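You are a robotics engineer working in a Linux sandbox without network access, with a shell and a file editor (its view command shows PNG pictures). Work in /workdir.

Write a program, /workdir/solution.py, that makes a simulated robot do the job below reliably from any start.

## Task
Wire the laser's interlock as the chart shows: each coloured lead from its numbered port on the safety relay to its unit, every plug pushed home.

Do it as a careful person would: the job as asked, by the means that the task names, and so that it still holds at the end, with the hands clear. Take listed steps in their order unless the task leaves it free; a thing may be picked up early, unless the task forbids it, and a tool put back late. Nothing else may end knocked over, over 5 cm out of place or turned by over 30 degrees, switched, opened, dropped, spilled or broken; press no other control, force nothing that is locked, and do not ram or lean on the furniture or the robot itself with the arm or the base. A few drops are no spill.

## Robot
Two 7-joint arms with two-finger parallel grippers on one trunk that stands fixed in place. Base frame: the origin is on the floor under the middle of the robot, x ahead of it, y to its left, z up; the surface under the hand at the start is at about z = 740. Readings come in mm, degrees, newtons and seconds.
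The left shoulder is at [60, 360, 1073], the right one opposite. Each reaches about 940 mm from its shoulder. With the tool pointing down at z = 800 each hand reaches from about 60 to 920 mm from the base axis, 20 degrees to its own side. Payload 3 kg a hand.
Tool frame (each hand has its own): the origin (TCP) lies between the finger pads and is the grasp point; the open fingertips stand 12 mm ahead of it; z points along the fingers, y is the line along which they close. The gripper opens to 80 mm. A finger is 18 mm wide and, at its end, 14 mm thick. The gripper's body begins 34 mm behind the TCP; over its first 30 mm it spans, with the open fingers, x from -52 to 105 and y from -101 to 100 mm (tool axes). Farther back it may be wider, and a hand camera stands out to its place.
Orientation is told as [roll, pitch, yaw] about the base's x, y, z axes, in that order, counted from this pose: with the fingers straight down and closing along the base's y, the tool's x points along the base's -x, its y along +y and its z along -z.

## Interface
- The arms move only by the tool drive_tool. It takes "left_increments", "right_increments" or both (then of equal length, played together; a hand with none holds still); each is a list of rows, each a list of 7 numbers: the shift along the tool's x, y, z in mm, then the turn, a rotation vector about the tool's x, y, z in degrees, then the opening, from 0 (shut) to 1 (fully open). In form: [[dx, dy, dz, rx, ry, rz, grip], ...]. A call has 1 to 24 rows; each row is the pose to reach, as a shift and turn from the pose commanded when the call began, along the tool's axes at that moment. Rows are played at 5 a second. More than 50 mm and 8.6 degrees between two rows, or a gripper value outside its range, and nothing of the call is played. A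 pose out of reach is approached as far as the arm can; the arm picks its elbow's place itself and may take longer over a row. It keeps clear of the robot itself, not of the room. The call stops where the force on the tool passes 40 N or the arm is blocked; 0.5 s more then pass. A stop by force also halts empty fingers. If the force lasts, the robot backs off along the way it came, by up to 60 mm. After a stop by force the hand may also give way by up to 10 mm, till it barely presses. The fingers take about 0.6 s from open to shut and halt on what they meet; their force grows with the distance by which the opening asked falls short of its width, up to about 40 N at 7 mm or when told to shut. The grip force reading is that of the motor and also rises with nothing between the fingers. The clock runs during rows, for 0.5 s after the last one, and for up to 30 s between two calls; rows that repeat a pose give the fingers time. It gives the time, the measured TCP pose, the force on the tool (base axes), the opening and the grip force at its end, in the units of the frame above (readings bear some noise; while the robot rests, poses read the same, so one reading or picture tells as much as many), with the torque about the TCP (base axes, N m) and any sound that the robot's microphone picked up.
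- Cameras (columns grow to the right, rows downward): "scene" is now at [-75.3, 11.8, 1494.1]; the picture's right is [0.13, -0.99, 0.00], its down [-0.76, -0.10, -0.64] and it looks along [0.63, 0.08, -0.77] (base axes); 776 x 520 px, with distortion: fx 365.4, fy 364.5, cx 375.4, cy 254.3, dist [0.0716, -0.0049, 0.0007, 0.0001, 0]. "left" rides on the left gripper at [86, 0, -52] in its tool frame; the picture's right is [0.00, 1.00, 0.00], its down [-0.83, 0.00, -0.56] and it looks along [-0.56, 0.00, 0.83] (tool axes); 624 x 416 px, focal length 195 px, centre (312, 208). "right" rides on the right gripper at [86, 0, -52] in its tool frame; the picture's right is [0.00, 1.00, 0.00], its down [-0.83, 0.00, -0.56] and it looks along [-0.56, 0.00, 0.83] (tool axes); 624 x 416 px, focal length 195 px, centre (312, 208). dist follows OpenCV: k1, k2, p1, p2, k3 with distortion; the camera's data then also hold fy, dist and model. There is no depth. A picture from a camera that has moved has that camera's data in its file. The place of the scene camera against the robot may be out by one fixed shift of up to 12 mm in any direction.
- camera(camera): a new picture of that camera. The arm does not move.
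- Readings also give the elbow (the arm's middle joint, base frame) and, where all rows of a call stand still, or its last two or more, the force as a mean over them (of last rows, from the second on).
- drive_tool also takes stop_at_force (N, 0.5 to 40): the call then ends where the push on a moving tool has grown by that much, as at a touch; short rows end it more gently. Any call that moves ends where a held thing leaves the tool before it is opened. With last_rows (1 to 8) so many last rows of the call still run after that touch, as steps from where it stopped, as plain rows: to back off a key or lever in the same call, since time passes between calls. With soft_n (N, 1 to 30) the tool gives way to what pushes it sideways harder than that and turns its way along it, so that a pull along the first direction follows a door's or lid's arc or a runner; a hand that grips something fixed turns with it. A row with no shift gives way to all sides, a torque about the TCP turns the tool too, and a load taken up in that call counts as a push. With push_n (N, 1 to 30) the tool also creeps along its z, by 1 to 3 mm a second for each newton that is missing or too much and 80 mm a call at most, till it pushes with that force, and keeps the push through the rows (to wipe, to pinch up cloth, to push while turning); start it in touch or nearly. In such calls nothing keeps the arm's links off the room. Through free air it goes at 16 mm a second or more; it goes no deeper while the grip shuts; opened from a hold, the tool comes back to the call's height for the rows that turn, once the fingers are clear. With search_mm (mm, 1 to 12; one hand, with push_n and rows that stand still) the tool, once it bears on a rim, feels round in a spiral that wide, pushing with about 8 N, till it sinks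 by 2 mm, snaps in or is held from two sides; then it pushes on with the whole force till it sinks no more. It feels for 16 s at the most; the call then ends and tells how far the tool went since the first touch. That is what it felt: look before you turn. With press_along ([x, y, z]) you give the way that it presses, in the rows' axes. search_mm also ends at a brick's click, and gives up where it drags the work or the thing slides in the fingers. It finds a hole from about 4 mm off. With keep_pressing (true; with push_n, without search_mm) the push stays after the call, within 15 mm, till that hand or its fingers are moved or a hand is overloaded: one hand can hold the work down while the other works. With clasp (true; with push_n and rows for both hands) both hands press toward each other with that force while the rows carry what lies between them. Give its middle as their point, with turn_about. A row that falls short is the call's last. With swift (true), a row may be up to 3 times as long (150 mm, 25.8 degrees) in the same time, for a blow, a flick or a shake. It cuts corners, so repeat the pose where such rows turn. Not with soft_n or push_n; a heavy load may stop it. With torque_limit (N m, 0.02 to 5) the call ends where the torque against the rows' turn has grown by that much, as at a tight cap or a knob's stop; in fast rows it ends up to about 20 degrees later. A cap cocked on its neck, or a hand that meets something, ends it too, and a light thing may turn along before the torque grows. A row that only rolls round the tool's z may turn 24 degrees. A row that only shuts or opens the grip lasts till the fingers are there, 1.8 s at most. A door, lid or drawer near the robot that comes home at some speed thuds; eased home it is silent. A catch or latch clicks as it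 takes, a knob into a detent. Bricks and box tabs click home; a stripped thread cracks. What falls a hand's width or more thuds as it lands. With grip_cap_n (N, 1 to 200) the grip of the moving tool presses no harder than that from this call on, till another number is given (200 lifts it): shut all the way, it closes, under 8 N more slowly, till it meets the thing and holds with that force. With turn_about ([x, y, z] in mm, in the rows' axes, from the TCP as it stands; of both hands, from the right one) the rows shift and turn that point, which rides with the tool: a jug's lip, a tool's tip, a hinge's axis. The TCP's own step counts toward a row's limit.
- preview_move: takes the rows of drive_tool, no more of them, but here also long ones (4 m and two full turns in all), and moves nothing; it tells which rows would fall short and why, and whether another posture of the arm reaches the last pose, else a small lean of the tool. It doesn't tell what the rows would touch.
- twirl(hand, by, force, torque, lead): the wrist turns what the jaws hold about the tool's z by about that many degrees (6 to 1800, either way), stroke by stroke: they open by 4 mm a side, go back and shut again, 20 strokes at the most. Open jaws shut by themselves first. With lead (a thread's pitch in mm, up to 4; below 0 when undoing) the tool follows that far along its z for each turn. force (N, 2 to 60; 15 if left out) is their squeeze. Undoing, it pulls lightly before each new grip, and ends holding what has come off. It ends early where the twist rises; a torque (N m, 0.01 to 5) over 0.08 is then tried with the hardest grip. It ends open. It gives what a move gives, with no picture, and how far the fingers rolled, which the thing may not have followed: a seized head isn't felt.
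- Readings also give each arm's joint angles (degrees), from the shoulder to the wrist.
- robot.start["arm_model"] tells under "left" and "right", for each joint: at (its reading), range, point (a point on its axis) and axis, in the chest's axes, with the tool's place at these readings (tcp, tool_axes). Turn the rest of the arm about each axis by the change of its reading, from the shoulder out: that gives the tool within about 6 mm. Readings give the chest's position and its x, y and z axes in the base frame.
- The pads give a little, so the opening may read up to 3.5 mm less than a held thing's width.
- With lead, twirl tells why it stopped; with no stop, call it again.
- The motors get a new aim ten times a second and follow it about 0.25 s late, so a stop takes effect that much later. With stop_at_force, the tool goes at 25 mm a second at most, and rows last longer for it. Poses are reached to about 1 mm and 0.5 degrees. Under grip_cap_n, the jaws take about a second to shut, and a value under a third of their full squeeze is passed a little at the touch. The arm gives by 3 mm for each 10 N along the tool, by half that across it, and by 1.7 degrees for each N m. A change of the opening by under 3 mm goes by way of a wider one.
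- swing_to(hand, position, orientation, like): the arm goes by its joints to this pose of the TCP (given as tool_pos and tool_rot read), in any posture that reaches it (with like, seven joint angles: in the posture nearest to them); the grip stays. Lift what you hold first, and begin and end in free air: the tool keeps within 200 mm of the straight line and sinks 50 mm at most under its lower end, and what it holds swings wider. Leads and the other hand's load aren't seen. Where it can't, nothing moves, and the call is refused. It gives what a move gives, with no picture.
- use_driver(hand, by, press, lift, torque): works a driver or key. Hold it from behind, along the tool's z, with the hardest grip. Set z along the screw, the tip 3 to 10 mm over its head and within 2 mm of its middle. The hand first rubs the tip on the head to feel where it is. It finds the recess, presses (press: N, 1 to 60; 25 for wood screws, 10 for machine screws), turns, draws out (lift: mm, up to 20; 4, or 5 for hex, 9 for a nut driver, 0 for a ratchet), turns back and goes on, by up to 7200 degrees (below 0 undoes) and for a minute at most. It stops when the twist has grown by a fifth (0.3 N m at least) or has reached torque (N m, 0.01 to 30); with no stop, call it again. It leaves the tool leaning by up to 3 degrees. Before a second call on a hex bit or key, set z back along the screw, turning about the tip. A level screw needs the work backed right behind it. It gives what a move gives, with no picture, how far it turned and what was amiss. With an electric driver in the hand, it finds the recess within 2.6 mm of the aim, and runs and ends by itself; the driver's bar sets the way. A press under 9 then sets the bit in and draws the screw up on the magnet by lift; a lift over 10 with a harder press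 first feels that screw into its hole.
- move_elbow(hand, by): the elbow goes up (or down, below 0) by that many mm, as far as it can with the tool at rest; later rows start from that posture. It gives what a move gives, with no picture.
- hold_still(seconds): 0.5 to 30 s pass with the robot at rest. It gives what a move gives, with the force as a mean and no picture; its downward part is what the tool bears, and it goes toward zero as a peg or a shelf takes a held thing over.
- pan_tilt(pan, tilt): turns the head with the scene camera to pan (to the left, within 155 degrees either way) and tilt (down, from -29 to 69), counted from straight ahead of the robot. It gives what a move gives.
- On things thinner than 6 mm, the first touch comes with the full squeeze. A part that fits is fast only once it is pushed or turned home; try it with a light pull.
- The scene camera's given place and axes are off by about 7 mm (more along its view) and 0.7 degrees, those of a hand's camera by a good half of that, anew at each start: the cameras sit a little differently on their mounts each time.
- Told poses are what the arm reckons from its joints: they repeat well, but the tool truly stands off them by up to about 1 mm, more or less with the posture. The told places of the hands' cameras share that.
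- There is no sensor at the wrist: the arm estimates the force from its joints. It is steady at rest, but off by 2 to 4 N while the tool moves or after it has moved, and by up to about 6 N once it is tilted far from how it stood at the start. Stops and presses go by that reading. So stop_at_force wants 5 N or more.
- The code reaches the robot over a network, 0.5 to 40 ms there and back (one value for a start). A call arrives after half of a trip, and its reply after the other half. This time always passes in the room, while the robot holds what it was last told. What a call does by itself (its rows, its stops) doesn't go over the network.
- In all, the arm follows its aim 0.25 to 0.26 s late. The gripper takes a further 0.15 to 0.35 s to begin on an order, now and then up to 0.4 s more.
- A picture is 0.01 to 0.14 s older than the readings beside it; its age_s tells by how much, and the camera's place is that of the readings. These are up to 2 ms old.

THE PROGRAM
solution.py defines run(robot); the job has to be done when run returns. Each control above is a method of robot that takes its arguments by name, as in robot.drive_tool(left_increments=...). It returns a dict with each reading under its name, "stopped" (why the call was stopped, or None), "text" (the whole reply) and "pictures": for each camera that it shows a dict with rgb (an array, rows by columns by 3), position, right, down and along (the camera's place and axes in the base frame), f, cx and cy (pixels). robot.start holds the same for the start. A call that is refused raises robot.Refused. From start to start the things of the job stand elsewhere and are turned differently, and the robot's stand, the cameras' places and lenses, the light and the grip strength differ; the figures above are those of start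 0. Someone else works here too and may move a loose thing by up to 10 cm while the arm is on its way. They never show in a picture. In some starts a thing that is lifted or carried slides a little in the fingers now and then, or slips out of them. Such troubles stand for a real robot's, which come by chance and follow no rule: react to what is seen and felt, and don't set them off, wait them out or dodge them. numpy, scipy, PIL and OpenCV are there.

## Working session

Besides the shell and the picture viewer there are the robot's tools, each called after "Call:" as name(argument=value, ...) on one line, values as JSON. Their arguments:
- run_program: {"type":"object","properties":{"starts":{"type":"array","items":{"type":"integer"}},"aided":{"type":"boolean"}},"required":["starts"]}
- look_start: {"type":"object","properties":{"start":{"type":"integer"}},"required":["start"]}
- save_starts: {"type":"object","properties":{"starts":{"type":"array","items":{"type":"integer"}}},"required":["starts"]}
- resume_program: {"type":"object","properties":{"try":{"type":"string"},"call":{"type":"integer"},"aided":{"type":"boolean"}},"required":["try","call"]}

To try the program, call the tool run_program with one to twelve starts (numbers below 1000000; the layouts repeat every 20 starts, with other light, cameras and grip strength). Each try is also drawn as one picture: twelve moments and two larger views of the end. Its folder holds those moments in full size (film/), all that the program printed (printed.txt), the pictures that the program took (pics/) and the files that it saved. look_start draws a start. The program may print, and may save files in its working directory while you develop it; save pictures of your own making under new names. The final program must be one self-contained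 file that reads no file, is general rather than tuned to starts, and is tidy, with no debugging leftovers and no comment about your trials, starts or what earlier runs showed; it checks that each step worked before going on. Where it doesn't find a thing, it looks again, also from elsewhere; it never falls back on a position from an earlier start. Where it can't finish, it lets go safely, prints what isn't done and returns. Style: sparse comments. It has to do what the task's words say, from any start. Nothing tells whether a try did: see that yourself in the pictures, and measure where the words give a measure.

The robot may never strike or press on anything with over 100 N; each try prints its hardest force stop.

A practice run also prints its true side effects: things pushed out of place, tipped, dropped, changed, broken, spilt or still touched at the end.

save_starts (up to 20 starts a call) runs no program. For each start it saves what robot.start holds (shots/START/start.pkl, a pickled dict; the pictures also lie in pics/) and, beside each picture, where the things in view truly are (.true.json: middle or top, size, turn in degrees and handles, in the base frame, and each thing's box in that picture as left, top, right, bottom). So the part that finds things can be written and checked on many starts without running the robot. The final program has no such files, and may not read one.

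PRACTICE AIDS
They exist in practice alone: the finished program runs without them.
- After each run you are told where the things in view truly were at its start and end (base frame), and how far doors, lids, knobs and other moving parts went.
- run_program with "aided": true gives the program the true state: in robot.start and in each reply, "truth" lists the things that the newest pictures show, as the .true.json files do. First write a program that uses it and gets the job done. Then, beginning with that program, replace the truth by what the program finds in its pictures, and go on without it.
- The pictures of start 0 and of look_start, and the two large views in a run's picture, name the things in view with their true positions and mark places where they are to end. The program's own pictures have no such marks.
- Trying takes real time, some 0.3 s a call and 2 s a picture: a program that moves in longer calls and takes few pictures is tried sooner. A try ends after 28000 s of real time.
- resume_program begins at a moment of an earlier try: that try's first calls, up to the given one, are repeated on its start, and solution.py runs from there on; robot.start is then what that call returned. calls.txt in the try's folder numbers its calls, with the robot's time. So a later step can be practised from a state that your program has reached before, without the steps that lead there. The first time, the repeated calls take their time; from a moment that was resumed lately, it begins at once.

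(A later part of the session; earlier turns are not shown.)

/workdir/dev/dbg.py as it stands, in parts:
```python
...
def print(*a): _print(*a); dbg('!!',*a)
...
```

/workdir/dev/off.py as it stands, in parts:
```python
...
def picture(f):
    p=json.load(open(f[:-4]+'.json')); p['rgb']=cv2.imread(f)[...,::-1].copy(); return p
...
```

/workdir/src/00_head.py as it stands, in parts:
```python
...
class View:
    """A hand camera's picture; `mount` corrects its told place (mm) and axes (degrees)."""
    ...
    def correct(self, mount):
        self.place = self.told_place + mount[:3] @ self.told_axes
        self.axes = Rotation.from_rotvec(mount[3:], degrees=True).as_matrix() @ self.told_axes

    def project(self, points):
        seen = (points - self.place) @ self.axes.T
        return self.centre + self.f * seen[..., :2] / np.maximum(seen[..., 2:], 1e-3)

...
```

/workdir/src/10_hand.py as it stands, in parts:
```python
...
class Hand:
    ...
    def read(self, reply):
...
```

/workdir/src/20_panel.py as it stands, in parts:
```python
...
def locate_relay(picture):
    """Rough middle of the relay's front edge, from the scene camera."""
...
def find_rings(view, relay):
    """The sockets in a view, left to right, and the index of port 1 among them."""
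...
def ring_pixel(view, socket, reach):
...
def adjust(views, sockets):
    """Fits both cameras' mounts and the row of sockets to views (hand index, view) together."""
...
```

```bash
cd /workdir; cat > dev/t_cal.py <<'E'
exec(open('/workdir/dev/off.py').read())
import re
def cal_views(r):
    F=[f for f in sorted(glob.glob(f'/workdir/runs/{r}/pics/*.png'),key=lambda f:int(os.path.basename(f).split('_')[0])) if not os.path.basename(f).startswith('000')]
    sc=[f for f in F if 'scene' in f][0]; F=[f for f in F if 'scene' not in f]
    F=F[:1]+F[2:10] if r.startswith('011') else F[:9]
    return picture(sc),[(int('right' in f),View(picture(f),np.zeros(6),None)) for f in F]
def true_sockets(S):
    f=round((S[:,0].mean()+5)/50)*50-5; y=round((S[4,1]+5)/50)*50-5
    return np.array([[f,y+o,780.3] for o in OFFS])
if __name__=='__main__':
  for r in sys.argv[1:]:
    sc,V=cal_views(r); S,first=find_rings(V[0][1],locate_relay(sc))
    m,S,seen=adjust(V,S); T=true_sockets(S)
    print(r,'dx',(S-T)[[0,-1],0],'dy',(S-T)[:,1],'dz %.1f'%(S-T)[0,2],'seen',seen)
    print('      per view',[(h,sum(ring_pixel(v,s,4) is not None for s in S if np.linalg.norm(s-v.place)<420)) for h,v in V],m.ravel())
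E
python3 dev/t_cal.py $(cd runs; ls -d 011_* 012_*)
```

```text
011_start0 dx [0.7 1.5] dy [-0.1 -0.3 -0.5 -0.5 -0.6 -0.6 -0.6 -0.8 -0.8 -1. ] dz -0.6 seen [5 5 8 9 9 9 9 6 5 4]
      per view [(0, 9), (0, 8), (0, 7), (0, 7), (0, 7), (1, 8), (1, 8), (1, 8), (1, 7)] [ 2.8  0.1  4.9  0.1 -0.   0.2  1.2 -1.6  0.5  0.1 -0.1 -0.3]
011_start11 dx [1.2 0.8] dy [-0.2 -0.1  0.   0.1  0.1  0.1  0.2  0.3  0.5  0.6] dz -0.1 seen [5 5 8 8 9 9 9 6 5 4]
      per view [(0, 9), (0, 8), (0, 7), (0, 7), (0, 7), (1, 8), (1, 8), (1, 8), (1, 6)] [ 0.7  0.6  0.4 -0.2 -0.4  0.3 -0.8  1.5  5.3  0.2 -0.   0.8]
011_start13 dx [-0.2  0. ] dy [ 1.   0.4  0.1 -0.1 -0.2 -0.3 -0.3 -0.5 -0.6 -0.6] dz -1.2 seen [4 5 8 9 9 9 9 6 5 3]
      per view [(0, 8), (0, 8), (0, 7), (0, 7), (0, 7), (1, 8), (1, 8), (1, 8), (1, 6)] [-5.  -0.1 -3.4 -0.2  0.4 -0.3  3.3  1.3 -9.9  0.  -0.4 -0.2]
011_start8 dx [-0.8 -1.2] dy [-1.3 -0.8 -0.6 -0.6 -0.5 -0.5 -0.6 -0.7 -0.6 -0.6] dz -0.9 seen [4 5 7 8 8 9 9 6 5 4]
      per view [(1, 8), (1, 8), (1, 5), (1, 8), (1, 7), (0, 8), (0, 7), (0, 7), (0, 7)] [ -1.6   1.4   1.6   0.1   0.1   0.3  -2.5   0.3 -12.   -0.5   0.1  -0.3]
012_start1 dx [-0.9 -0.3] dy [ 1.   0.1 -0.7 -1.1 -1.5 -1.9 -2.3 -3.4 -4.6 -5.8] dz -1.3 seen [4 5 7 8 8 8 7 6 5 3]
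      per view [(0, 8), (0, 8), (0, 7), (0, 7), (0, 6), (1, 8), (1, 3), (1, 8), (1, 6)] [ 3.4  1.1 -3.9 -0.3  0.1  0.4 -2.4 -3.4 -6.5 -0.4 -0.1  0.2]
012_start14 dx [-1.8 -1.4] dy [ 0.1  0.  -0.  -0.  -0.1 -0.1 -0.1 -0.   0.1  0.3] dz -0.7 seen [4 5 7 8 9 9 9 6 5 5]
      per view [(0, 9), (0, 8), (0, 7), (0, 7), (0, 7), (1, 8), (1, 6), (1, 8), (1, 7)] [-1.1 -3.2  5.6 -0.   0.6  0.3  0.2  1.9 -0.4  0.1  0.   0.3]
012_start15 dx [-1.2 -0.5] dy [-0.1  0.1  0.3  0.2  0.2  0.2  0.1 -0.2 -0.6 -1.1] dz -0.8 seen [4 5 7 7 9 9 9 6 5 4]
      per view [(0, 8), (0, 8), (0, 7), (0, 7), (0, 7), (1, 8), (1, 6), (1, 8), (1, 6)] [ 1.7  1.8  0.9 -0.2 -0.1  0.  -2.6 -2.7  2.  -0.4  0.1 -0. ]
012_start17 dx [0.1 0. ] dy [-0.  -0.   0.  -0.  -0.  -0.1 -0.1 -0.3 -0.4 -0.4] dz -0.5 seen [5 5 8 7 9 9 9 6 5 4]
      per view [(0, 9), (0, 8), (0, 7), (0, 7), (0, 7), (1, 8), (1, 7), (1, 8), (1, 6)] [ 1.2  1.1 -2.   0.1  0.3  0.4  0.1  2.7  3.  -0.3  0.  -0.1]
012_start3 dx [ 0.  -0.4] dy [-0.9 -0.8 -0.7 -0.7 -0.7 -0.7 -0.7 -0.7 -0.7 -0.6] dz -0.4 seen [4 5 7 7 8 9 9 6 5 4]
      per view [(0, 8), (0, 8), (0, 7), (0, 7), (0, 7), (1, 8), (1, 5), (1, 8), (1, 6)] [-0.1  1.5 -3.  -0.  -0.2 -0.1 -2.8  1.2  0.6  0.3  0.  -0.5]
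012_start5 dx [ 0.9 -0.9] dy [2.  1.4 1.  1.  0.9 0.9 1.  1.  0.8 0.5] dz -1.4 seen [5 5 8 9 9 9 9 6 5 4]
      per view [(1, 9), (1, 8), (1, 8), (1, 8), (1, 7), (0, 8), (0, 7), (0, 7), (0, 7)] [ 1.3 -6.3  2.2 -0.3  0.1  0.1  1.8  0.6  0.   0.3 -0.  -0.3]
012_start7 dx [ 0.5 -0.2] dy [-0.4 -0.4 -0.3 -0.3 -0.3 -0.3 -0.3 -0.2 -0.1  0.1] dz -0.3 seen [4 5 7 8 9 9 9 6 5 4]
      per view [(0, 8), (0, 8), (0, 7), (0, 7), (0, 7), (1, 8), (1, 7), (1, 8), (1, 6)] [ 0.  -1.2  3.5 -0.3 -0.2 -0.4 -0.8  0.4  1.8 -0.4 -0.2 -0.2]
012_start9 dx [0.2 0.1] dy [1.6 1.5 1.4 1.3 1.3 1.3 1.2 1.2 1.1 1. ] dz -0.8 seen [5 5 7 8 8 9 8 7 5 4]
      per view [(1, 9), (1, 8), (1, 5), (1, 8), (1, 7), (0, 8), (0, 7), (0, 8), (0, 6)] [ 0.  -4.  -4.8  0.3  0.1 -0.5  2.3 -0.5 -0.7  0.1 -0.1  0.1]
```

```bash
cd /workdir; cat > dev/t_cal2.py <<'E'
__name__='x'; exec(open('/workdir/dev/t_cal.py').read())
for r in sys.argv[1:]:
    sc,V=cal_views(r); S,first=find_rings(V[0][1],locate_relay(sc))
    m,S,seen=adjust(V,S); T=true_sockets(S)
    # with true sockets: mounts + per view shift + focal
    sg=[]
    for h,v in V:
        found={k:ring_pixel(v,s,9) for k,s in enumerate(S) if np.linalg.norm(s-v.place)<420}; found={k:u for k,u in found.items() if u is not None}
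        sg.append((list(found),np.array(list(found.values()))))
    f0=[v.f for _,v in V]
    def mis(p,parts=False):
        sh=p[14:].reshape(-1,3); R=[]
        for (h,v),(w,px),s,f in zip(V,sg,sh,f0):
            v.correct(p[6*h:6*h+6]); v.f=f*(1+p[12+h]/100); R.append((v.project(T[w]+s)-px).ravel()/0.2)
        if parts: return R
        return np.concatenate([p[:12]/np.tile([5,5,7,.5,.5,.5],2),p[12:14]/2,sh.ravel()/0.7]+R)
    p=least_squares(mis,np.r_[m.ravel(),0,0,np.zeros(3*len(V))],loss='cauchy').x
    print(r,'f%',p[12:14],p[:12],'rms',np.array([np.median(abs(x))*.2*100 for x in mis(p,True)]).round(),'\n     shifts',np.linalg.norm(p[14:].reshape(-1,3),axis=1),[len(w) for w,_ in sg])
E
python3 dev/t_cal2.py $(cd runs; ls -d 011_* 012_*); python3 - <<'E'
import json,glob
for f in sorted(glob.glob('/workdir/runs/012_start1/pics/0[0-3]*t.json'))[2:12]: d=json.load(open(f)); print(f[-14:],d['position'],d['age_s'],d['f'])
E
```

```text
011_start0 f% [ 0.3 -0.2] [ 3.5 -0.1  3.6  0.2  0.1  0.2  1.9 -1.8 -0.2  0.  -0.  -0.3] rms [2. 3. 4. 3. 1. 3. 2. 2. 3.] 
     shifts [0.7 0.7 0.9 0.8 0.8 0.5 1.1 0.8 0.3] [9, 8, 7, 7, 7, 8, 8, 8, 6]
011_start11 f% [-0.2 -0.2] [ 0.6  0.2 -0.5 -0.2 -0.4  0.3 -1.2  1.2  4.6  0.2 -0.1  0.8] rms [1. 1. 1. 1. 1. 2. 2. 2. 3.] 
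     shifts [0.2 0.6 1.  0.4 0.8 0.5 0.7 0.5 0.4] [9, 8, 7, 7, 7, 8, 8, 7, 6]
011_start13 f% [0.3 0.3] [ -4.7   0.8  -3.7  -0.2   0.5  -0.3   3.9   2.2 -10.7   0.   -0.3  -0.2] rms [3. 2. 4. 2. 2. 2. 1. 2. 1.] 
     shifts [0.9 0.5 0.2 0.5 0.5 0.5 0.3 0.4 0.6] [8, 8, 7, 7, 7, 8, 8, 8, 6]
011_start8 f% [-0.3  0.4] [ -1.6   2.6   1.9   0.1  -0.    0.3  -2.    1.3 -12.5  -0.5   0.1  -0.2] rms [4. 4. 3. 6. 3. 5. 2. 6. 3.] 
     shifts [0.4 0.5 0.5 0.9 0.5 0.9 1.1 0.4 1.2] [8, 8, 5, 8, 7, 8, 7, 7, 7]
012_start1 f% [-0.2  0.1] [ 3.7  2.9 -1.4 -0.3  0.1  0.4  1.4 -2.  -4.2 -0.4 -0.1  0.1] rms [2. 2. 3. 4. 3. 2. 3. 2. 2.] 
     shifts [2.7 0.8 0.5 1.  1.1 0.9 0.5 0.5 0.5] [8, 8, 7, 7, 6, 8, 5, 8, 6]
012_start14 f% [-0.   0.1] [-0.9 -1.8  6.8 -0.   0.6  0.3  0.5  3.2  0.3  0.2  0.1  0.3] rms [2. 3. 4. 1. 3. 2. 3. 3. 2.] 
     shifts [0.2 0.3 0.5 0.7 1.2 1.2 0.9 0.5 1.2] [9, 8, 7, 7, 7, 8, 6, 8, 6]
012_start15 f% [-0.5  0.3] [ 1.3  3.1  2.1 -0.2 -0.2 -0.  -2.7 -1.6  2.4 -0.3  0.1 -0.1] rms [1. 2. 2. 2. 2. 2. 4. 2. 6.] 
     shifts [1.5 0.6 0.6 0.4 1.1 0.5 0.5 0.3 1.5] [8, 8, 7, 7, 7, 8, 6, 8, 6]
012_start17 f% [-0.5  0.3] [ 1.1  1.7 -1.2  0.   0.2  0.4  0.4  3.   2.4 -0.3  0.  -0.1] rms [2. 4. 2. 2. 2. 2. 2. 3. 3.] 
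     shifts [0.6 0.4 0.5 0.4 1.2 0.4 0.3 0.2 0.2] [9, 8, 7, 7, 7, 8, 7, 8, 6]
012_start3 f% [-0.2  0.2] [ 0.3  1.9 -3.  -0.  -0.3 -0.1 -2.4  1.5  0.3  0.4 -0.  -0.5] rms [1. 1. 3. 1. 3. 3. 2. 3. 3.] 
     shifts [0.2 0.1 0.8 0.3 0.7 0.2 0.4 0.3 0.6] [8, 8, 7, 7, 7, 8, 5, 8, 6]
012_start5 f% [ 0.4 -0.2] [ 0.3 -5.5  1.4 -0.2  0.1  0.2  0.6  2.1  0.3  0.3 -0.2 -0.2] rms [ 5. 16.  1. 20.  3.  3.  3.  6.  3.] 
     shifts [1.7 1.9 0.7 1.  0.6 1.  0.9 0.5 0.8] [9, 8, 8, 8, 6, 8, 7, 7, 7]
012_start7 f% [-0.2  0.1] [ 0.1 -1.1  3.5 -0.3 -0.2 -0.4 -0.8  0.6  1.3 -0.3 -0.2 -0.2] rms [1. 1. 2. 6. 2. 2. 2. 4. 2.] 
     shifts [0.1 0.3 0.5 0.2 0.5 0.5 0.1 0.1 0.3] [8, 8, 7, 7, 7, 8, 7, 8, 6]
012_start9 f% [0. 0.] [-1.3 -3.4 -5.2  0.3  0.1 -0.5  1.1  0.1 -1.2  0.1 -0.2  0.1] rms [1. 6. 6. 4. 5. 2. 1. 4. 1.] 
     shifts [0.6 1.6 0.8 0.7 0.9 0.3 0.8 0.1 0.7] [9, 8, 5, 8, 6, 8, 7, 7, 6]
/007_left.json [582.8, 97.6, 1011.5] 0.097 194.8
/012_left.json [548.9, 249.2, 971.4] 0.096 194.8
/015_left.json [583.2, 121.5, 871.0] 0.084 194.8
/017_left.json [577.1, 249.7, 845.2] 0.106 194.8
/019_left.json [583.1, 377.0, 869.7] 0.095 194.8
026_right.json [548.9, -30.7, 972.4] 0.092 194.8
028_right.json [583.5, -158.0, 870.4] 0.106 194.8
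031_right.json [579.3, -29.4, 845.1] 0.095 194.8
033_right.json [583.4, 97.4, 870.8] 0.093 194.8
```

```bash
cd /workdir && wc -l src/*.py dev/*.py && cat src/00_head.py src/10_hand.py
```

```text
   102 src/00_head.py
   170 src/10_hand.py
   118 src/20_panel.py
    71 src/25_chart.py
   219 src/30_leads.py
   219 src/40_plan.py
   325 src/50_job.py
    28 dev/base0.py
    22 dev/common.py
    78 dev/dbg.py
    64 dev/exp1.py
    41 dev/exp2.py
    15 dev/exp3.py
    25 dev/exp4.py
    25 dev/exp5.py
    16 dev/geo.py
    13 dev/mont.py
    30 dev/off.py
    10 dev/t_arm.py
    34 dev/t_ba.py
    16 dev/t_cal.py
    18 dev/t_cal2.py
    18 dev/t_chart.py
    14 dev/t_fit.py
    26 dev/t_held.py
    28 dev/t_ik.py
    26 dev/t_lay.py
    58 dev/t_plan.py
    42 dev/t_ring.py
    18 dev/t_white.py
  1889 total
"""Wires the laser's interlock: reads the chart, finds sockets and plugs, seats each plug."""
import contextlib
import functools
import itertools
from collections import Counter, namedtuple

import cv2
import numpy as np
from scipy import ndimage
from scipy.optimize import least_squares
from scipy.spatial.transform import Rotation

COLOURS = ("red", "orange", "green", "blue", "white")
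HUES = {"red": (-5, 19, 1.1), "orange": (28, 14, 1.3), "green": (143, 32, 0.55), "blue": (224, 25, 1.0)}
BENCH = 740.0
SOCKET_HEIGHT = 40.0
PORT_PITCH = 37.0
LABEL_HEIGHT = 24.0
ROW_PITCH, LABEL_SCALE = 0.245, 0.013
BODY_RADIUS = 7.3
GRIP_BACK = 33.5
PLUG_STEPS = ((24.2, 42.5, BODY_RADIUS), (42.0, 44.5, 6.3), (44.0, 46.5, 5.1), (46.0, 60.0, 3.7))
SAFE_HEIGHT = BENCH + 210
STRAIGHT_ELBOW = 27.0
FULL_STRETCH = 708.0
GRIP_PITCH = -25.0
GRIP_HEIGHT = 9.0
SEATED_DEPTH = 12.0
CELL = 1.5
LEVEL = (0.0, GRIP_PITCH, 0.0)
LOOP_DEPTH = 190.0
PARK, UNDER, COVER, FINISH = 6.0, 8.0, 1.5, 40.0
UP = np.array([0.0, 0.0, 1.0])
HAND_OUTLINE = np.array([(ahead, side * left) for side in (1, -1) for ahead, left in
                         ((33, 0), (33, 30), (15, 66), (-3, 103), (-36, 103), (-70, 103), (-120, 20))])
CALIBRATION = ((-200, 0, 260, (0, 0, 0)), (-110, 0, 180, (0, 0, 0)), (-80, -70, 120, (0, -25, 35)),
               (-70, 0, 130, (0, -45, 0)), (-80, 70, 120, (0, -25, -35)))
CHART_STATIONS = ((-10, -40, 350, -38), (-35, -40, 290, -45), (10, 70, 400, -30), (10, -150, 400, -30))
SURVEYS = ((290, 105, 205, 12), (230, 60, 260, 8), (400, 140, 200, 12))
PROUD = 3.5
MOST_STEPS = 36
TOOL_DOWN = np.diag([-1.0, 1.0, -1.0])


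class Trouble(Exception):
    pass


def orientation(roll, pitch, yaw):
    return Rotation.from_euler("xyz", [roll, pitch, yaw], degrees=True).as_matrix() @ TOOL_DOWN


def heading(yaw, rise=0.0):
    yaw, rise = np.radians([yaw, rise])
    return np.array([np.cos(yaw) * np.cos(rise), np.sin(yaw) * np.cos(rise), np.sin(rise)])


def wrap(angle):
    return (angle + 180.0) % 360.0 - 180.0


def grid(origin, across, down, columns, rows):
    return (np.asarray(origin, float) + np.arange(columns)[None, :, None] * np.asarray(across, float)
            + np.arange(rows)[:, None, None] * np.asarray(down, float))


def chroma(rgb):
    """Strength and hue of the colours in a white-balanced picture."""
    red, green, blue = cv2.split(rgb)
    return cv2.cartToPolar(red - (green + blue) / 2, (green - blue) * 0.866, angleInDegrees=True)


class View:
    """A hand camera's picture; `mount` corrects its told place (mm) and axes (degrees)."""

    def __init__(self, picture, mount, fingertip):
        self.fingertip = fingertip
        self.rgb = picture["rgb"].astype(np.float32)
        self.grey = self.rgb.mean(2)
        self.f = picture["f"]
        self.centre = np.array([picture["cx"], picture["cy"]]) - 0.5
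        self.told_place = np.array(picture["position"], float)
        u, _, vt = np.linalg.svd([picture["right"], picture["down"], picture["along"]])
        self.told_axes = u @ vt
        self.correct(mount)

    def correct(self, mount):
        self.place = self.told_place + mount[:3] @ self.told_axes
        self.axes = Rotation.from_rotvec(mount[3:], degrees=True).as_matrix() @ self.told_axes

    def project(self, points):
        seen = (points - self.place) @ self.axes.T
        return self.centre + self.f * seen[..., :2] / np.maximum(seen[..., 2:], 1e-3)

    def sample(self, image, points):
        uv = np.clip(self.project(points), -9999, 9999).astype(np.float32)
        return cv2.remap(image, uv[..., 0], uv[..., 1], cv2.INTER_LINEAR)

    def rays(self):
        v, u = np.indices(self.grey.shape)
        rays = np.dstack([(u - self.centre[0]) / self.f, (v - self.centre[1]) / self.f, np.ones(u.shape)]) @ self.axes
        return (rays / np.linalg.norm(rays, axis=2, keepdims=True)).astype(np.float32)


def interpolate(start, stations, step):
    """Poses along straight lines through stations, each a place and a roll-pitch-yaw."""
    poses, (pos, angles) = [], (np.asarray(part, float) for part in start)
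    for goal, turn in stations:
        goal, turn = np.asarray(goal, float), np.asarray(turn, float)
        count = int(max(np.linalg.norm(goal - pos) / step, np.linalg.norm(turn - angles) / 7.0)) + 1
        for share in np.arange(1, count + 1) / count:
            poses.append((pos + share * (goal - pos), orientation(*(angles + share * (turn - angles)))))
        pos, angles = goal, turn
    return poses


class Arm:
    """Kinematics for batches of postures, to foresee which one gets through a route best."""

    def __init__(self, start, side):
        model, chest = start["arm_model"][side], np.array(start["chest axes"], float)
        self.points = start["chest position"] + model["point"] @ chest
        self.axes = model["axis"] @ chest / np.linalg.norm(model["axis"], axis=1, keepdims=True)
        self.tcp = start["chest position"] + model["tcp"] @ chest
        self.tool = (model["tool_axes"] @ chest).T
        self.zero = np.array(model["at"], float)
        self.low, self.high = np.array(model["range"], float).T
        self.low[3] = max(self.low[3], STRAIGHT_ELBOW)
        self.seeds = np.random.default_rng(0).uniform([-70, -30, -80, 60, -90, 20, -150], [90, 60, 80, 150, 90, 130, 70], (48, 7))

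    def chain(self, joints):
        turns = Rotation.from_rotvec((self.axes * np.radians(joints - self.zero)[..., None]).reshape(-1, 3))
        turns = turns.as_matrix().reshape(-1, 7, 3, 3)
        rot, shift, axes, points = np.tile(np.eye(3), (len(joints), 1, 1)), 0.0, [], []
        for k, point in enumerate(self.points):
            axes.append(rot @ self.axes[k])
            points.append(rot @ point + shift)
            rot = rot @ turns[:, k]
            shift = points[-1] - rot @ point
        axes, points, pos = np.stack(axes, 1), np.stack(points, 1), rot @ self.tcp + shift
        return pos, rot @ self.tool, np.dstack([np.cross(axes, pos[:, None] - points) / 1000, axes]), points[:, 3]

    def track(self, joints, pos, rot, rounds):
        for _ in range(rounds):
            now, turned, jacobian, elbow = self.chain(joints)
            error = np.c_[(pos - now) / 1000, Rotation.from_matrix(rot @ turned.transpose(0, 2, 1)).as_rotvec()]
            weights = np.linalg.solve(jacobian.transpose(0, 2, 1) @ jacobian + 1e-4 * np.eye(6), error[..., None])
            change = np.degrees(jacobian @ weights)[..., 0]
            change /= np.maximum(abs(change).max(1, keepdims=True) / 25.0, 1.0)
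            joints = np.clip(joints + change, self.low, self.high)
        return joints, np.linalg.norm(error * [1000, 1000, 1000, 200, 200, 200], axis=1), elbow

    def strain(self, joints, poses):
        """For each posture, how badly the arm would fare along the poses; inf where it would fall short."""
        room, cramp, jump, miss, travel = 99.0, 0.0, 0.0, 0.0, 0.0
        for pos, rot in poses:
            after, error, elbow = self.track(joints, pos, rot, 3)
            room = np.minimum(room, np.minimum(after - self.low, self.high - after).min(1))
            inward = 260 - elbow[:, 1] * np.sign(self.points[0, 1])
            cramp, miss = np.maximum(cramp, np.maximum(BENCH + 260 - elbow[:, 2], inward)), np.maximum(miss, error)
            jump, travel = np.maximum(jump, abs(after - joints).max(1)), travel + abs(after - joints).sum(1)
            joints = after
        cost = (np.maximum(24 - room, 0) / 8) ** 2 + (cramp / 50) ** 2
        cost += (np.maximum(jump - 15, 0) / 12) ** 2 + travel / len(poses) / 15
        return np.where((miss < 4) & (room > 3), cost, np.inf)

    def best_posture(self, stations):
        joints, error, _ = self.track(self.seeds, np.asarray(stations[0][0], float), orientation(*stations[0][1]), 22)
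        if error.min() > 2:
            return np.inf, None
        joints = joints[error < 2]
        cost = self.strain(joints, interpolate(stations[0], stations, 50.0)) + np.sum(abs(joints[:, :3]) > 100, 1)
        return cost.min(), joints[cost.argmin()]

    def stretch(self, pos, angles):
        """How far the wrist would be from the shoulder."""
        axis = orientation(*angles)[:, 2]
        line = pos - 207.0 * axis - self.points[0]
        along = line @ axis
        return np.hypot(along, np.linalg.norm(line - along * axis) - 88.0)


class Hand:
    def __init__(self, robot, side):
        self.robot, self.side = robot, side
        self.arm = Arm(robot.start, side)
        self.rest = (np.array([400.0, 600.0 if side == "left" else -600.0, BENCH + 310]), (0, 0, 0))
        self.mount = np.zeros(6)
        self.opening = 80.0
        self.read(robot.start)

    def read(self, reply):
        self.reply = reply
        self.angles = np.array(reply[self.side + "_tool_rot"], float)
        self.pos = np.array(reply[self.side + "_tool_pos"], float)
        self.rot = orientation(*self.angles)
        self.force = np.array(reply[self.side + "_contact_force"], float)
        self.gap = reply[self.side + "_finger_gap"]
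        self.joints = np.array(reply[self.side + "_joint angles"], float)

    def play(self, poses, **options):
        """Plays up to 24 poses and returns why they were stopped, or None."""
        rows = [[*((pos - self.pos) @ self.rot), *Rotation.from_matrix(self.rot.T @ rot).as_rotvec(degrees=True),
                 self.opening / 80.0] for pos, rot in poses]
        try:
            self.read(self.robot.drive_tool(**{self.side + "_increments": np.array(rows).tolist()}, **options))
        except self.robot.Refused as refusal:
            raise Trouble(f"a move of the {self.side} hand was refused: {refusal}") from None
        return self.reply["stopped"]

    def trace(self, poses, **options):
        for first in range(0, len(poses), 24):
            part = poses[first:first + 24]
            stopped = self.play(part, **options)
            turn = Rotation.from_matrix(self.rot.T @ part[-1][1]).magnitude()
            if stopped or np.linalg.norm(self.pos - part[-1][0]) > 6 or turn > np.radians(2.5):
                raise Trouble(f"the {self.side} hand did not get through: {stopped or 'it fell short'}")

    def follow(self, stations, step=40.0):
        self.trace(interpolate((self.pos, self.angles), stations, step))

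    def move(self, pos, angles=None, step=40.0):
        self.follow([(pos, self.angles if angles is None else angles)], step)

    def glide(self, pos, rows):
        """Moves with a soft start and stop, so that a hanging lead does not swing."""
        legs = int(np.linalg.norm(pos - self.pos) / rows / 24.0) + 1
        time = np.arange(1, rows + 1) / rows
        for start, end in itertools.pairwise(np.linspace(self.pos, pos, legs + 1)):
            self.trace([(start + share * (end - start), self.rot) for share in time ** 3 * (10 - 15 * time + 6 * time ** 2)])

    def feel(self, pos, angles, step, force):
        """Moves gently toward a pose; tells whether it met something."""
        return bool(self.play(interpolate((self.pos, self.angles), [(pos, angles)], step)[:24], stop_at_force=force))

    def set_fingers(self, opening):
        self.opening = opening
        self.play([(self.pos, self.rot)] * 4)

    def holds_plug(self):
        return self.opening == 0 and 11.5 < self.gap < 16

    def press(self, force, **options):
        self.play([(self.pos, self.rot)] * 7, push_n=force, press_along=self.rot[0].tolist(), **options)

    def look(self):
        return View(self.robot.camera(camera=self.side)["pictures"][self.side], self.mount, self.pos + self.rot @ [12.0, 0.0, 15.0])

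    def reaches(self, stations):
        return max(self.arm.stretch(np.asarray(pos, float), angles) for pos, angles in stations) < FULL_STRETCH

    def begin(self, stations):
        """Goes to the first station, in free air, with a posture that suits the stations after it."""
        kept = self.arm.strain(self.joints[None], interpolate((self.pos, self.angles), stations, 50.0))[0]
        cost, joints = self.arm.best_posture(stations) if kept > 2.5 else (np.inf, None)
        if cost < kept - 1.0:
            clear = np.array([min(self.pos[0], stations[0][0][0]), self.pos[1], max(self.pos[2], stations[0][0][2])])
            if self.pos[0] - clear[0] > 30:
                self.move(clear)
            with contextlib.suppress(self.robot.Refused):
                self.read(self.robot.swing_to(hand=self.side, position=list(map(float, stations[0][0])),
                                              orientation=list(map(float, stations[0][1])), like=joints.tolist()))
        if np.linalg.norm(self.pos - stations[0][0]) > 3 or abs(self.angles - stations[0][1]).max() > 2:
            self.move(*stations[0], step=44.0)

    def rise(self):
        if self.pos[2] < SAFE_HEIGHT - 10:
            self.move([*self.pos[:2], SAFE_HEIGHT])

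    def park(self):
        self.rise()
        self.begin([self.rest])
```

```bash
cd /workdir && cat src/20_panel.py src/25_chart.py
```

```text
def yellow(rgb):
    hue, saturation, value = cv2.split(cv2.cvtColor(rgb.astype(np.uint8), cv2.COLOR_RGB2HSV))
    return (hue >= 20) & (hue <= 34) & (saturation > 120) & (value > 50)


def locate_relay(picture):
    """Rough middle of the relay's front edge, from the scene camera."""
    v, u = np.nonzero(ndimage.binary_opening(yellow(picture["rgb"]), np.ones((4, 4))))
    if len(u) < 300:
        return None
    matrix = np.array([[picture["f"], 0, picture["cx"]], [0, picture.get("fy", picture["f"]), picture["cy"]], [0, 0, 1]])
    pixels = np.stack([u, v], 1).astype(np.float32)[:, None] + 0.5
    flat = cv2.undistortPoints(pixels, matrix, np.array(picture.get("dist", np.zeros(5)), float))[:, 0]
    rays = np.c_[flat, np.ones(len(flat))] @ np.array([picture["right"], picture["down"], picture["along"]])
    x, y, _ = (picture["position"] + rays * (BENCH - picture["position"][2]) / rays[:, 2:]).T
    front = np.percentile(x[x > 0], 2)
    y = y[abs(x - front - 10) < 25]
    middle = max(np.arange(-700, 700, 4), key=lambda c: np.sum(abs(y - c) < 100))
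    return np.array([front, np.mean(np.percentile(y[abs(y - middle) < 115], [2, 98]))])


def ring_match(image, step):
    """Correlation with a socket's pale ring and dark hole; `step` is the image's mm a pixel."""
    half = int(9.5 / step)
    radius = np.hypot(*np.mgrid[-half - 6:half + 7, -half - 6:half + 7]) * step
    ring = np.clip((radius - 4.3) / step + 0.5, 0, 1) * np.clip((9.2 - radius) / step + 0.5, 0, 1)
    ring = ndimage.gaussian_filter(ring, 0.9 / step)[6:-6, 6:-6]
    inside = radius[6:-6, 6:-6] < 10.5
    ring = (ring - ring[inside].mean()) * inside
    image = image.astype(float)
    dot, total, squares = (cv2.filter2D(a, -1, b.astype(float))[half:-half, half:-half]
                           for a, b in ((image, ring), (image, inside), (image ** 2, inside)))
    return dot / np.linalg.norm(ring) / np.sqrt(squares - total ** 2 / inside.sum() + 4.0 * inside.sum())


def find_rings(view, relay):
    """The sockets in a view, left to right, and the index of port 1 among them."""
    xs = relay[0] + np.arange(-80.0, 60.0)
    left = relay[1] + 500
    score = np.array([ring_match(view.sample(view.grey, grid([x, left + 9, BENCH + SOCKET_HEIGHT + 9], [0, -1, 0], -UP,
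                                                             1018, 19)), 1.0)[0] for x in xs])
    wide = ndimage.maximum_filter(score, (5, 5))
    ports = sum(np.roll(wide, -int(k * PORT_PITCH), 1) for k in range(5)) / 5
    row, first = np.unravel_index(ports.argmax(), ports.shape)
    if ports[row, first] < 0.7:
        return None
    peaks = np.argwhere((score == ndimage.maximum_filter(score, (21, 25))) & (score > 0.65))
    peaks = sorted((p for p in peaks if abs(p[0] - row) < 9), key=lambda p: p[1])
    index = int(np.argmin([abs(p[1] - first) for p in peaks]))
    return np.array([[xs[i], left - j, BENCH + SOCKET_HEIGHT] for i, j in peaks]), index


def ring_pixel(view, socket, reach):
    step, span = 0.5, int(reach / 0.5)
    half = (19 + span) * step
    points = grid(socket + [0, -half, half], [0, step, 0], -step * UP, 39 + 2 * span, 39 + 2 * span)
    uv = view.project(points)
    if uv.min() < 0 or (uv > np.array(view.grey.shape[::-1]) - 1).any():
        return None
    score = ring_match(view.sample(view.grey, points), step)
    i, j = np.unravel_index(score.argmax(), score.shape)
    if score[i, j] < 0.78 or min(i, j) == 0 or max(i, j) == 2 * span:
        return None
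    down, across = ((a - c) / (2 * (a - 2 * b + c)) for a, b, c in (score[i - 1:i + 2, j], score[i, j - 1:j + 2]))
    return view.project(socket + step * np.array([0, j + across - span, span - i - down]))


def adjust(views, sockets):
    """Fits both cameras' mounts and the row of sockets to views (hand index, view) together."""
    count, middle = len(sockets), sockets[:, 1].mean()

    def row(p):
        y = p[15:15 + count]
        return np.c_[p[12] + p[13] * (y - middle) / 1000, y, np.full(count, p[14])]

    def misfit(p):
        shifts = p[15 + count:].reshape(-1, 3)
        parts = [p[:12] / np.tile([3, 3, 3, 0.35, 0.35, 0.35], 2), shifts.ravel() / 0.4]
        for (hand, view), (which, pixels), shift in zip(views, sightings, shifts):
            view.correct(p[6 * hand:6 * hand + 6])
            parts.append((view.project(row(p)[which] + shift) - pixels).ravel() / 0.3)
        return np.concatenate(parts)

    p = np.r_[np.zeros(12), sockets[:, 0].mean(), 0, sockets[0, 2], sockets[:, 1], np.zeros(3 * len(views))]
    for reach in (14, 8, 4):
        sightings = []
        for hand, view in views:
            view.correct(p[6 * hand:6 * hand + 6])
            found = {k: ring_pixel(view, s, reach) for k, s in enumerate(row(p)) if np.linalg.norm(s - view.place) < 420}
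            found = {k: uv for k, uv in found.items() if uv is not None}
            sightings.append((list(found), np.reshape(list(found.values()), (-1, 2))))
        p = least_squares(misfit, p, loss="cauchy").x
    misfit(p)
    seen = np.bincount([k for which, _ in sightings for k in which], minlength=count)
    return p[:12].reshape(2, 6), row(p), seen


class Panel:
    """The row of boxes; `sockets` maps port numbers and unit names to places."""

    def __init__(self, sockets):
        self.sockets = sockets
        places = np.array(list(sockets.values()))
        self.face = places[:, 0].mean()
        self.right, self.left = places[:, 1].min() - 36, places[:, 1].max() + 36
        self.middle = (self.left + self.right) / 2
        self.standoff = float(np.clip(500.0, self.face - 215, self.face - 130))

    def covers(self, y):
        return (y > self.right) & (y < self.left)

    def gap(self, pos, yaw):
        """How far a hand that grips at bench height stays from the boxes."""
        outline = pos + HAND_OUTLINE @ [heading(yaw), heading(yaw + 90)]
        beside = np.maximum(self.right - outline[:, 1], outline[:, 1] - self.left)
        return np.maximum(self.face - outline[:, 0], beside).min()


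def chart_stripes(rgb):
    """For each colour, the ends of the level lines of that colour in a picture."""
    rgb = cv2.GaussianBlur(rgb / np.median(rgb[rgb.min(2) > 0.7 * rgb.max(2)], 0), (0, 0), 1.0)
    strength, hue = chroma(rgb)
    stripes = {colour: [] for colour in HUES}
    for colour, (middle, spread, full) in HUES.items():
        mask = (strength > 0.2 * full * (rgb.mean(2) + 0.1)) & (abs(wrap(hue - middle)) < spread - 4)
        labels, count = ndimage.label(ndimage.binary_opening(mask, np.ones((2, 11))))
        for label in range(1, count + 1):
            v, u = np.nonzero(labels == label)
            line = np.polyfit(u, v, 1)
            if np.ptp(u) > 80 and abs(line[0]) < 0.4 and np.std(v - np.polyval(line, u)) < 0.035 * np.ptp(u):
                stripes[colour].append([(end, np.polyval(line, end)) for end in (u.min(), u.max())])
    return stripes


def fit_rows(ends):
    """Row numbers for the stripes, and the map from (share of a stripe's length, row) to the picture, with its misfit."""
    length = np.median(ends[:, 1, 0] - ends[:, 0, 0])
    heights = ends[:, :, 1].mean(1)
    rows = np.rint((heights - heights.min()) / (ROW_PITCH * length))
    flat = np.array([(along, row) for row in rows for along in (0, 1)], np.float32)
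    warp = cv2.findHomography(flat, ends.reshape(-1, 2))[0] if len(set(rows)) == len(rows) else None
    if warp is None or np.ptp(ends[:, 1, 0] - ends[:, 0, 0]) > 0.25 * length:
        return np.inf, None, None
    return abs(cv2.perspectiveTransform(flat[None], warp)[0] - ends.reshape(-1, 2)).max() / length, rows, warp


def read_chart(view, face, y):
    """The chart's rows from the top, each as the lead's colour and a picture of the unit's name."""
    up = heading(0, 62)
    rgb = view.sample(view.rgb, grid([face + 170, y + 450, BENCH + 140] + 220 * up, [0, -1, 0], -up, 900, 440))
    stripes = chart_stripes(rgb)
    fits = [fit_rows(np.array(ends)) for ends in itertools.product(*stripes.values())]
    misfit, rows, warp = min(fits, key=lambda fit: fit[0], default=(np.inf, None, None))
    if misfit > 0.05:
        return None

    def cell(row, left, right):
        step = LABEL_SCALE / 2
        spots = grid([left, row - 0.4], [step, 0], [0, step / ROW_PITCH], int((right - left) / step), int(0.8 * ROW_PITCH / step))
        return cv2.remap(rgb, cv2.perspectiveTransform(spots, warp).astype(np.float32), None, cv2.INTER_LINEAR)

    top = -1 if yellow(cell(-1, -0.3, -0.05)).mean() > 0.4 else 0
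    colours = dict(zip(rows, stripes))
    if rows.max() > top + 4:
        return None
    return [(colours.get(row, "white"), cell(row, 0.94, 1.78).mean(2)) for row in range(top, top + 5)]


def unit_label(views, socket):
    """The sharpest picture of the label over a unit's socket."""
    spots = grid(socket + [0, 26, LABEL_HEIGHT + 4.7], [0, -0.5, 0], -0.5 * UP, 105, 20)
    labels = [view.sample(view.grey, spots) for view in views]
    return max(labels, key=lambda label: (label.min() > 0) * np.mean(abs(np.diff(cv2.blur(label, (1, 3))))) / (label.mean() + 1))


def likeness(name, label):
    name, label = (cv2.GaussianBlur(image / (ndimage.grey_closing(image, (9, 9)) + 1), (0, 0), 1.0) for image in (name, label))
    return max(cv2.matchTemplate(name, cv2.resize(label, None, fx=wide, fy=tall), cv2.TM_CCOEFF_NORMED).max()
               for wide in np.arange(0.86, 1.13, 0.03) for tall in (0.85, 1.0, 1.15))


def match_units(rows, labels):
    """For each row of the chart the index of the label that it names; None unless that is beyond doubt."""
    score = np.array([[likeness(name, label) for label in labels] for _, name in rows])
    orders = sorted(itertools.permutations(range(len(labels)), len(rows)), key=lambda order: -score[range(len(rows)), order].sum())
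    best, second = (score[range(len(rows)), order] for order in orders[:2])
    return orders[0] if best.sum() - second.sum() > 0.2 and np.median(best) > 0.6 else None
```

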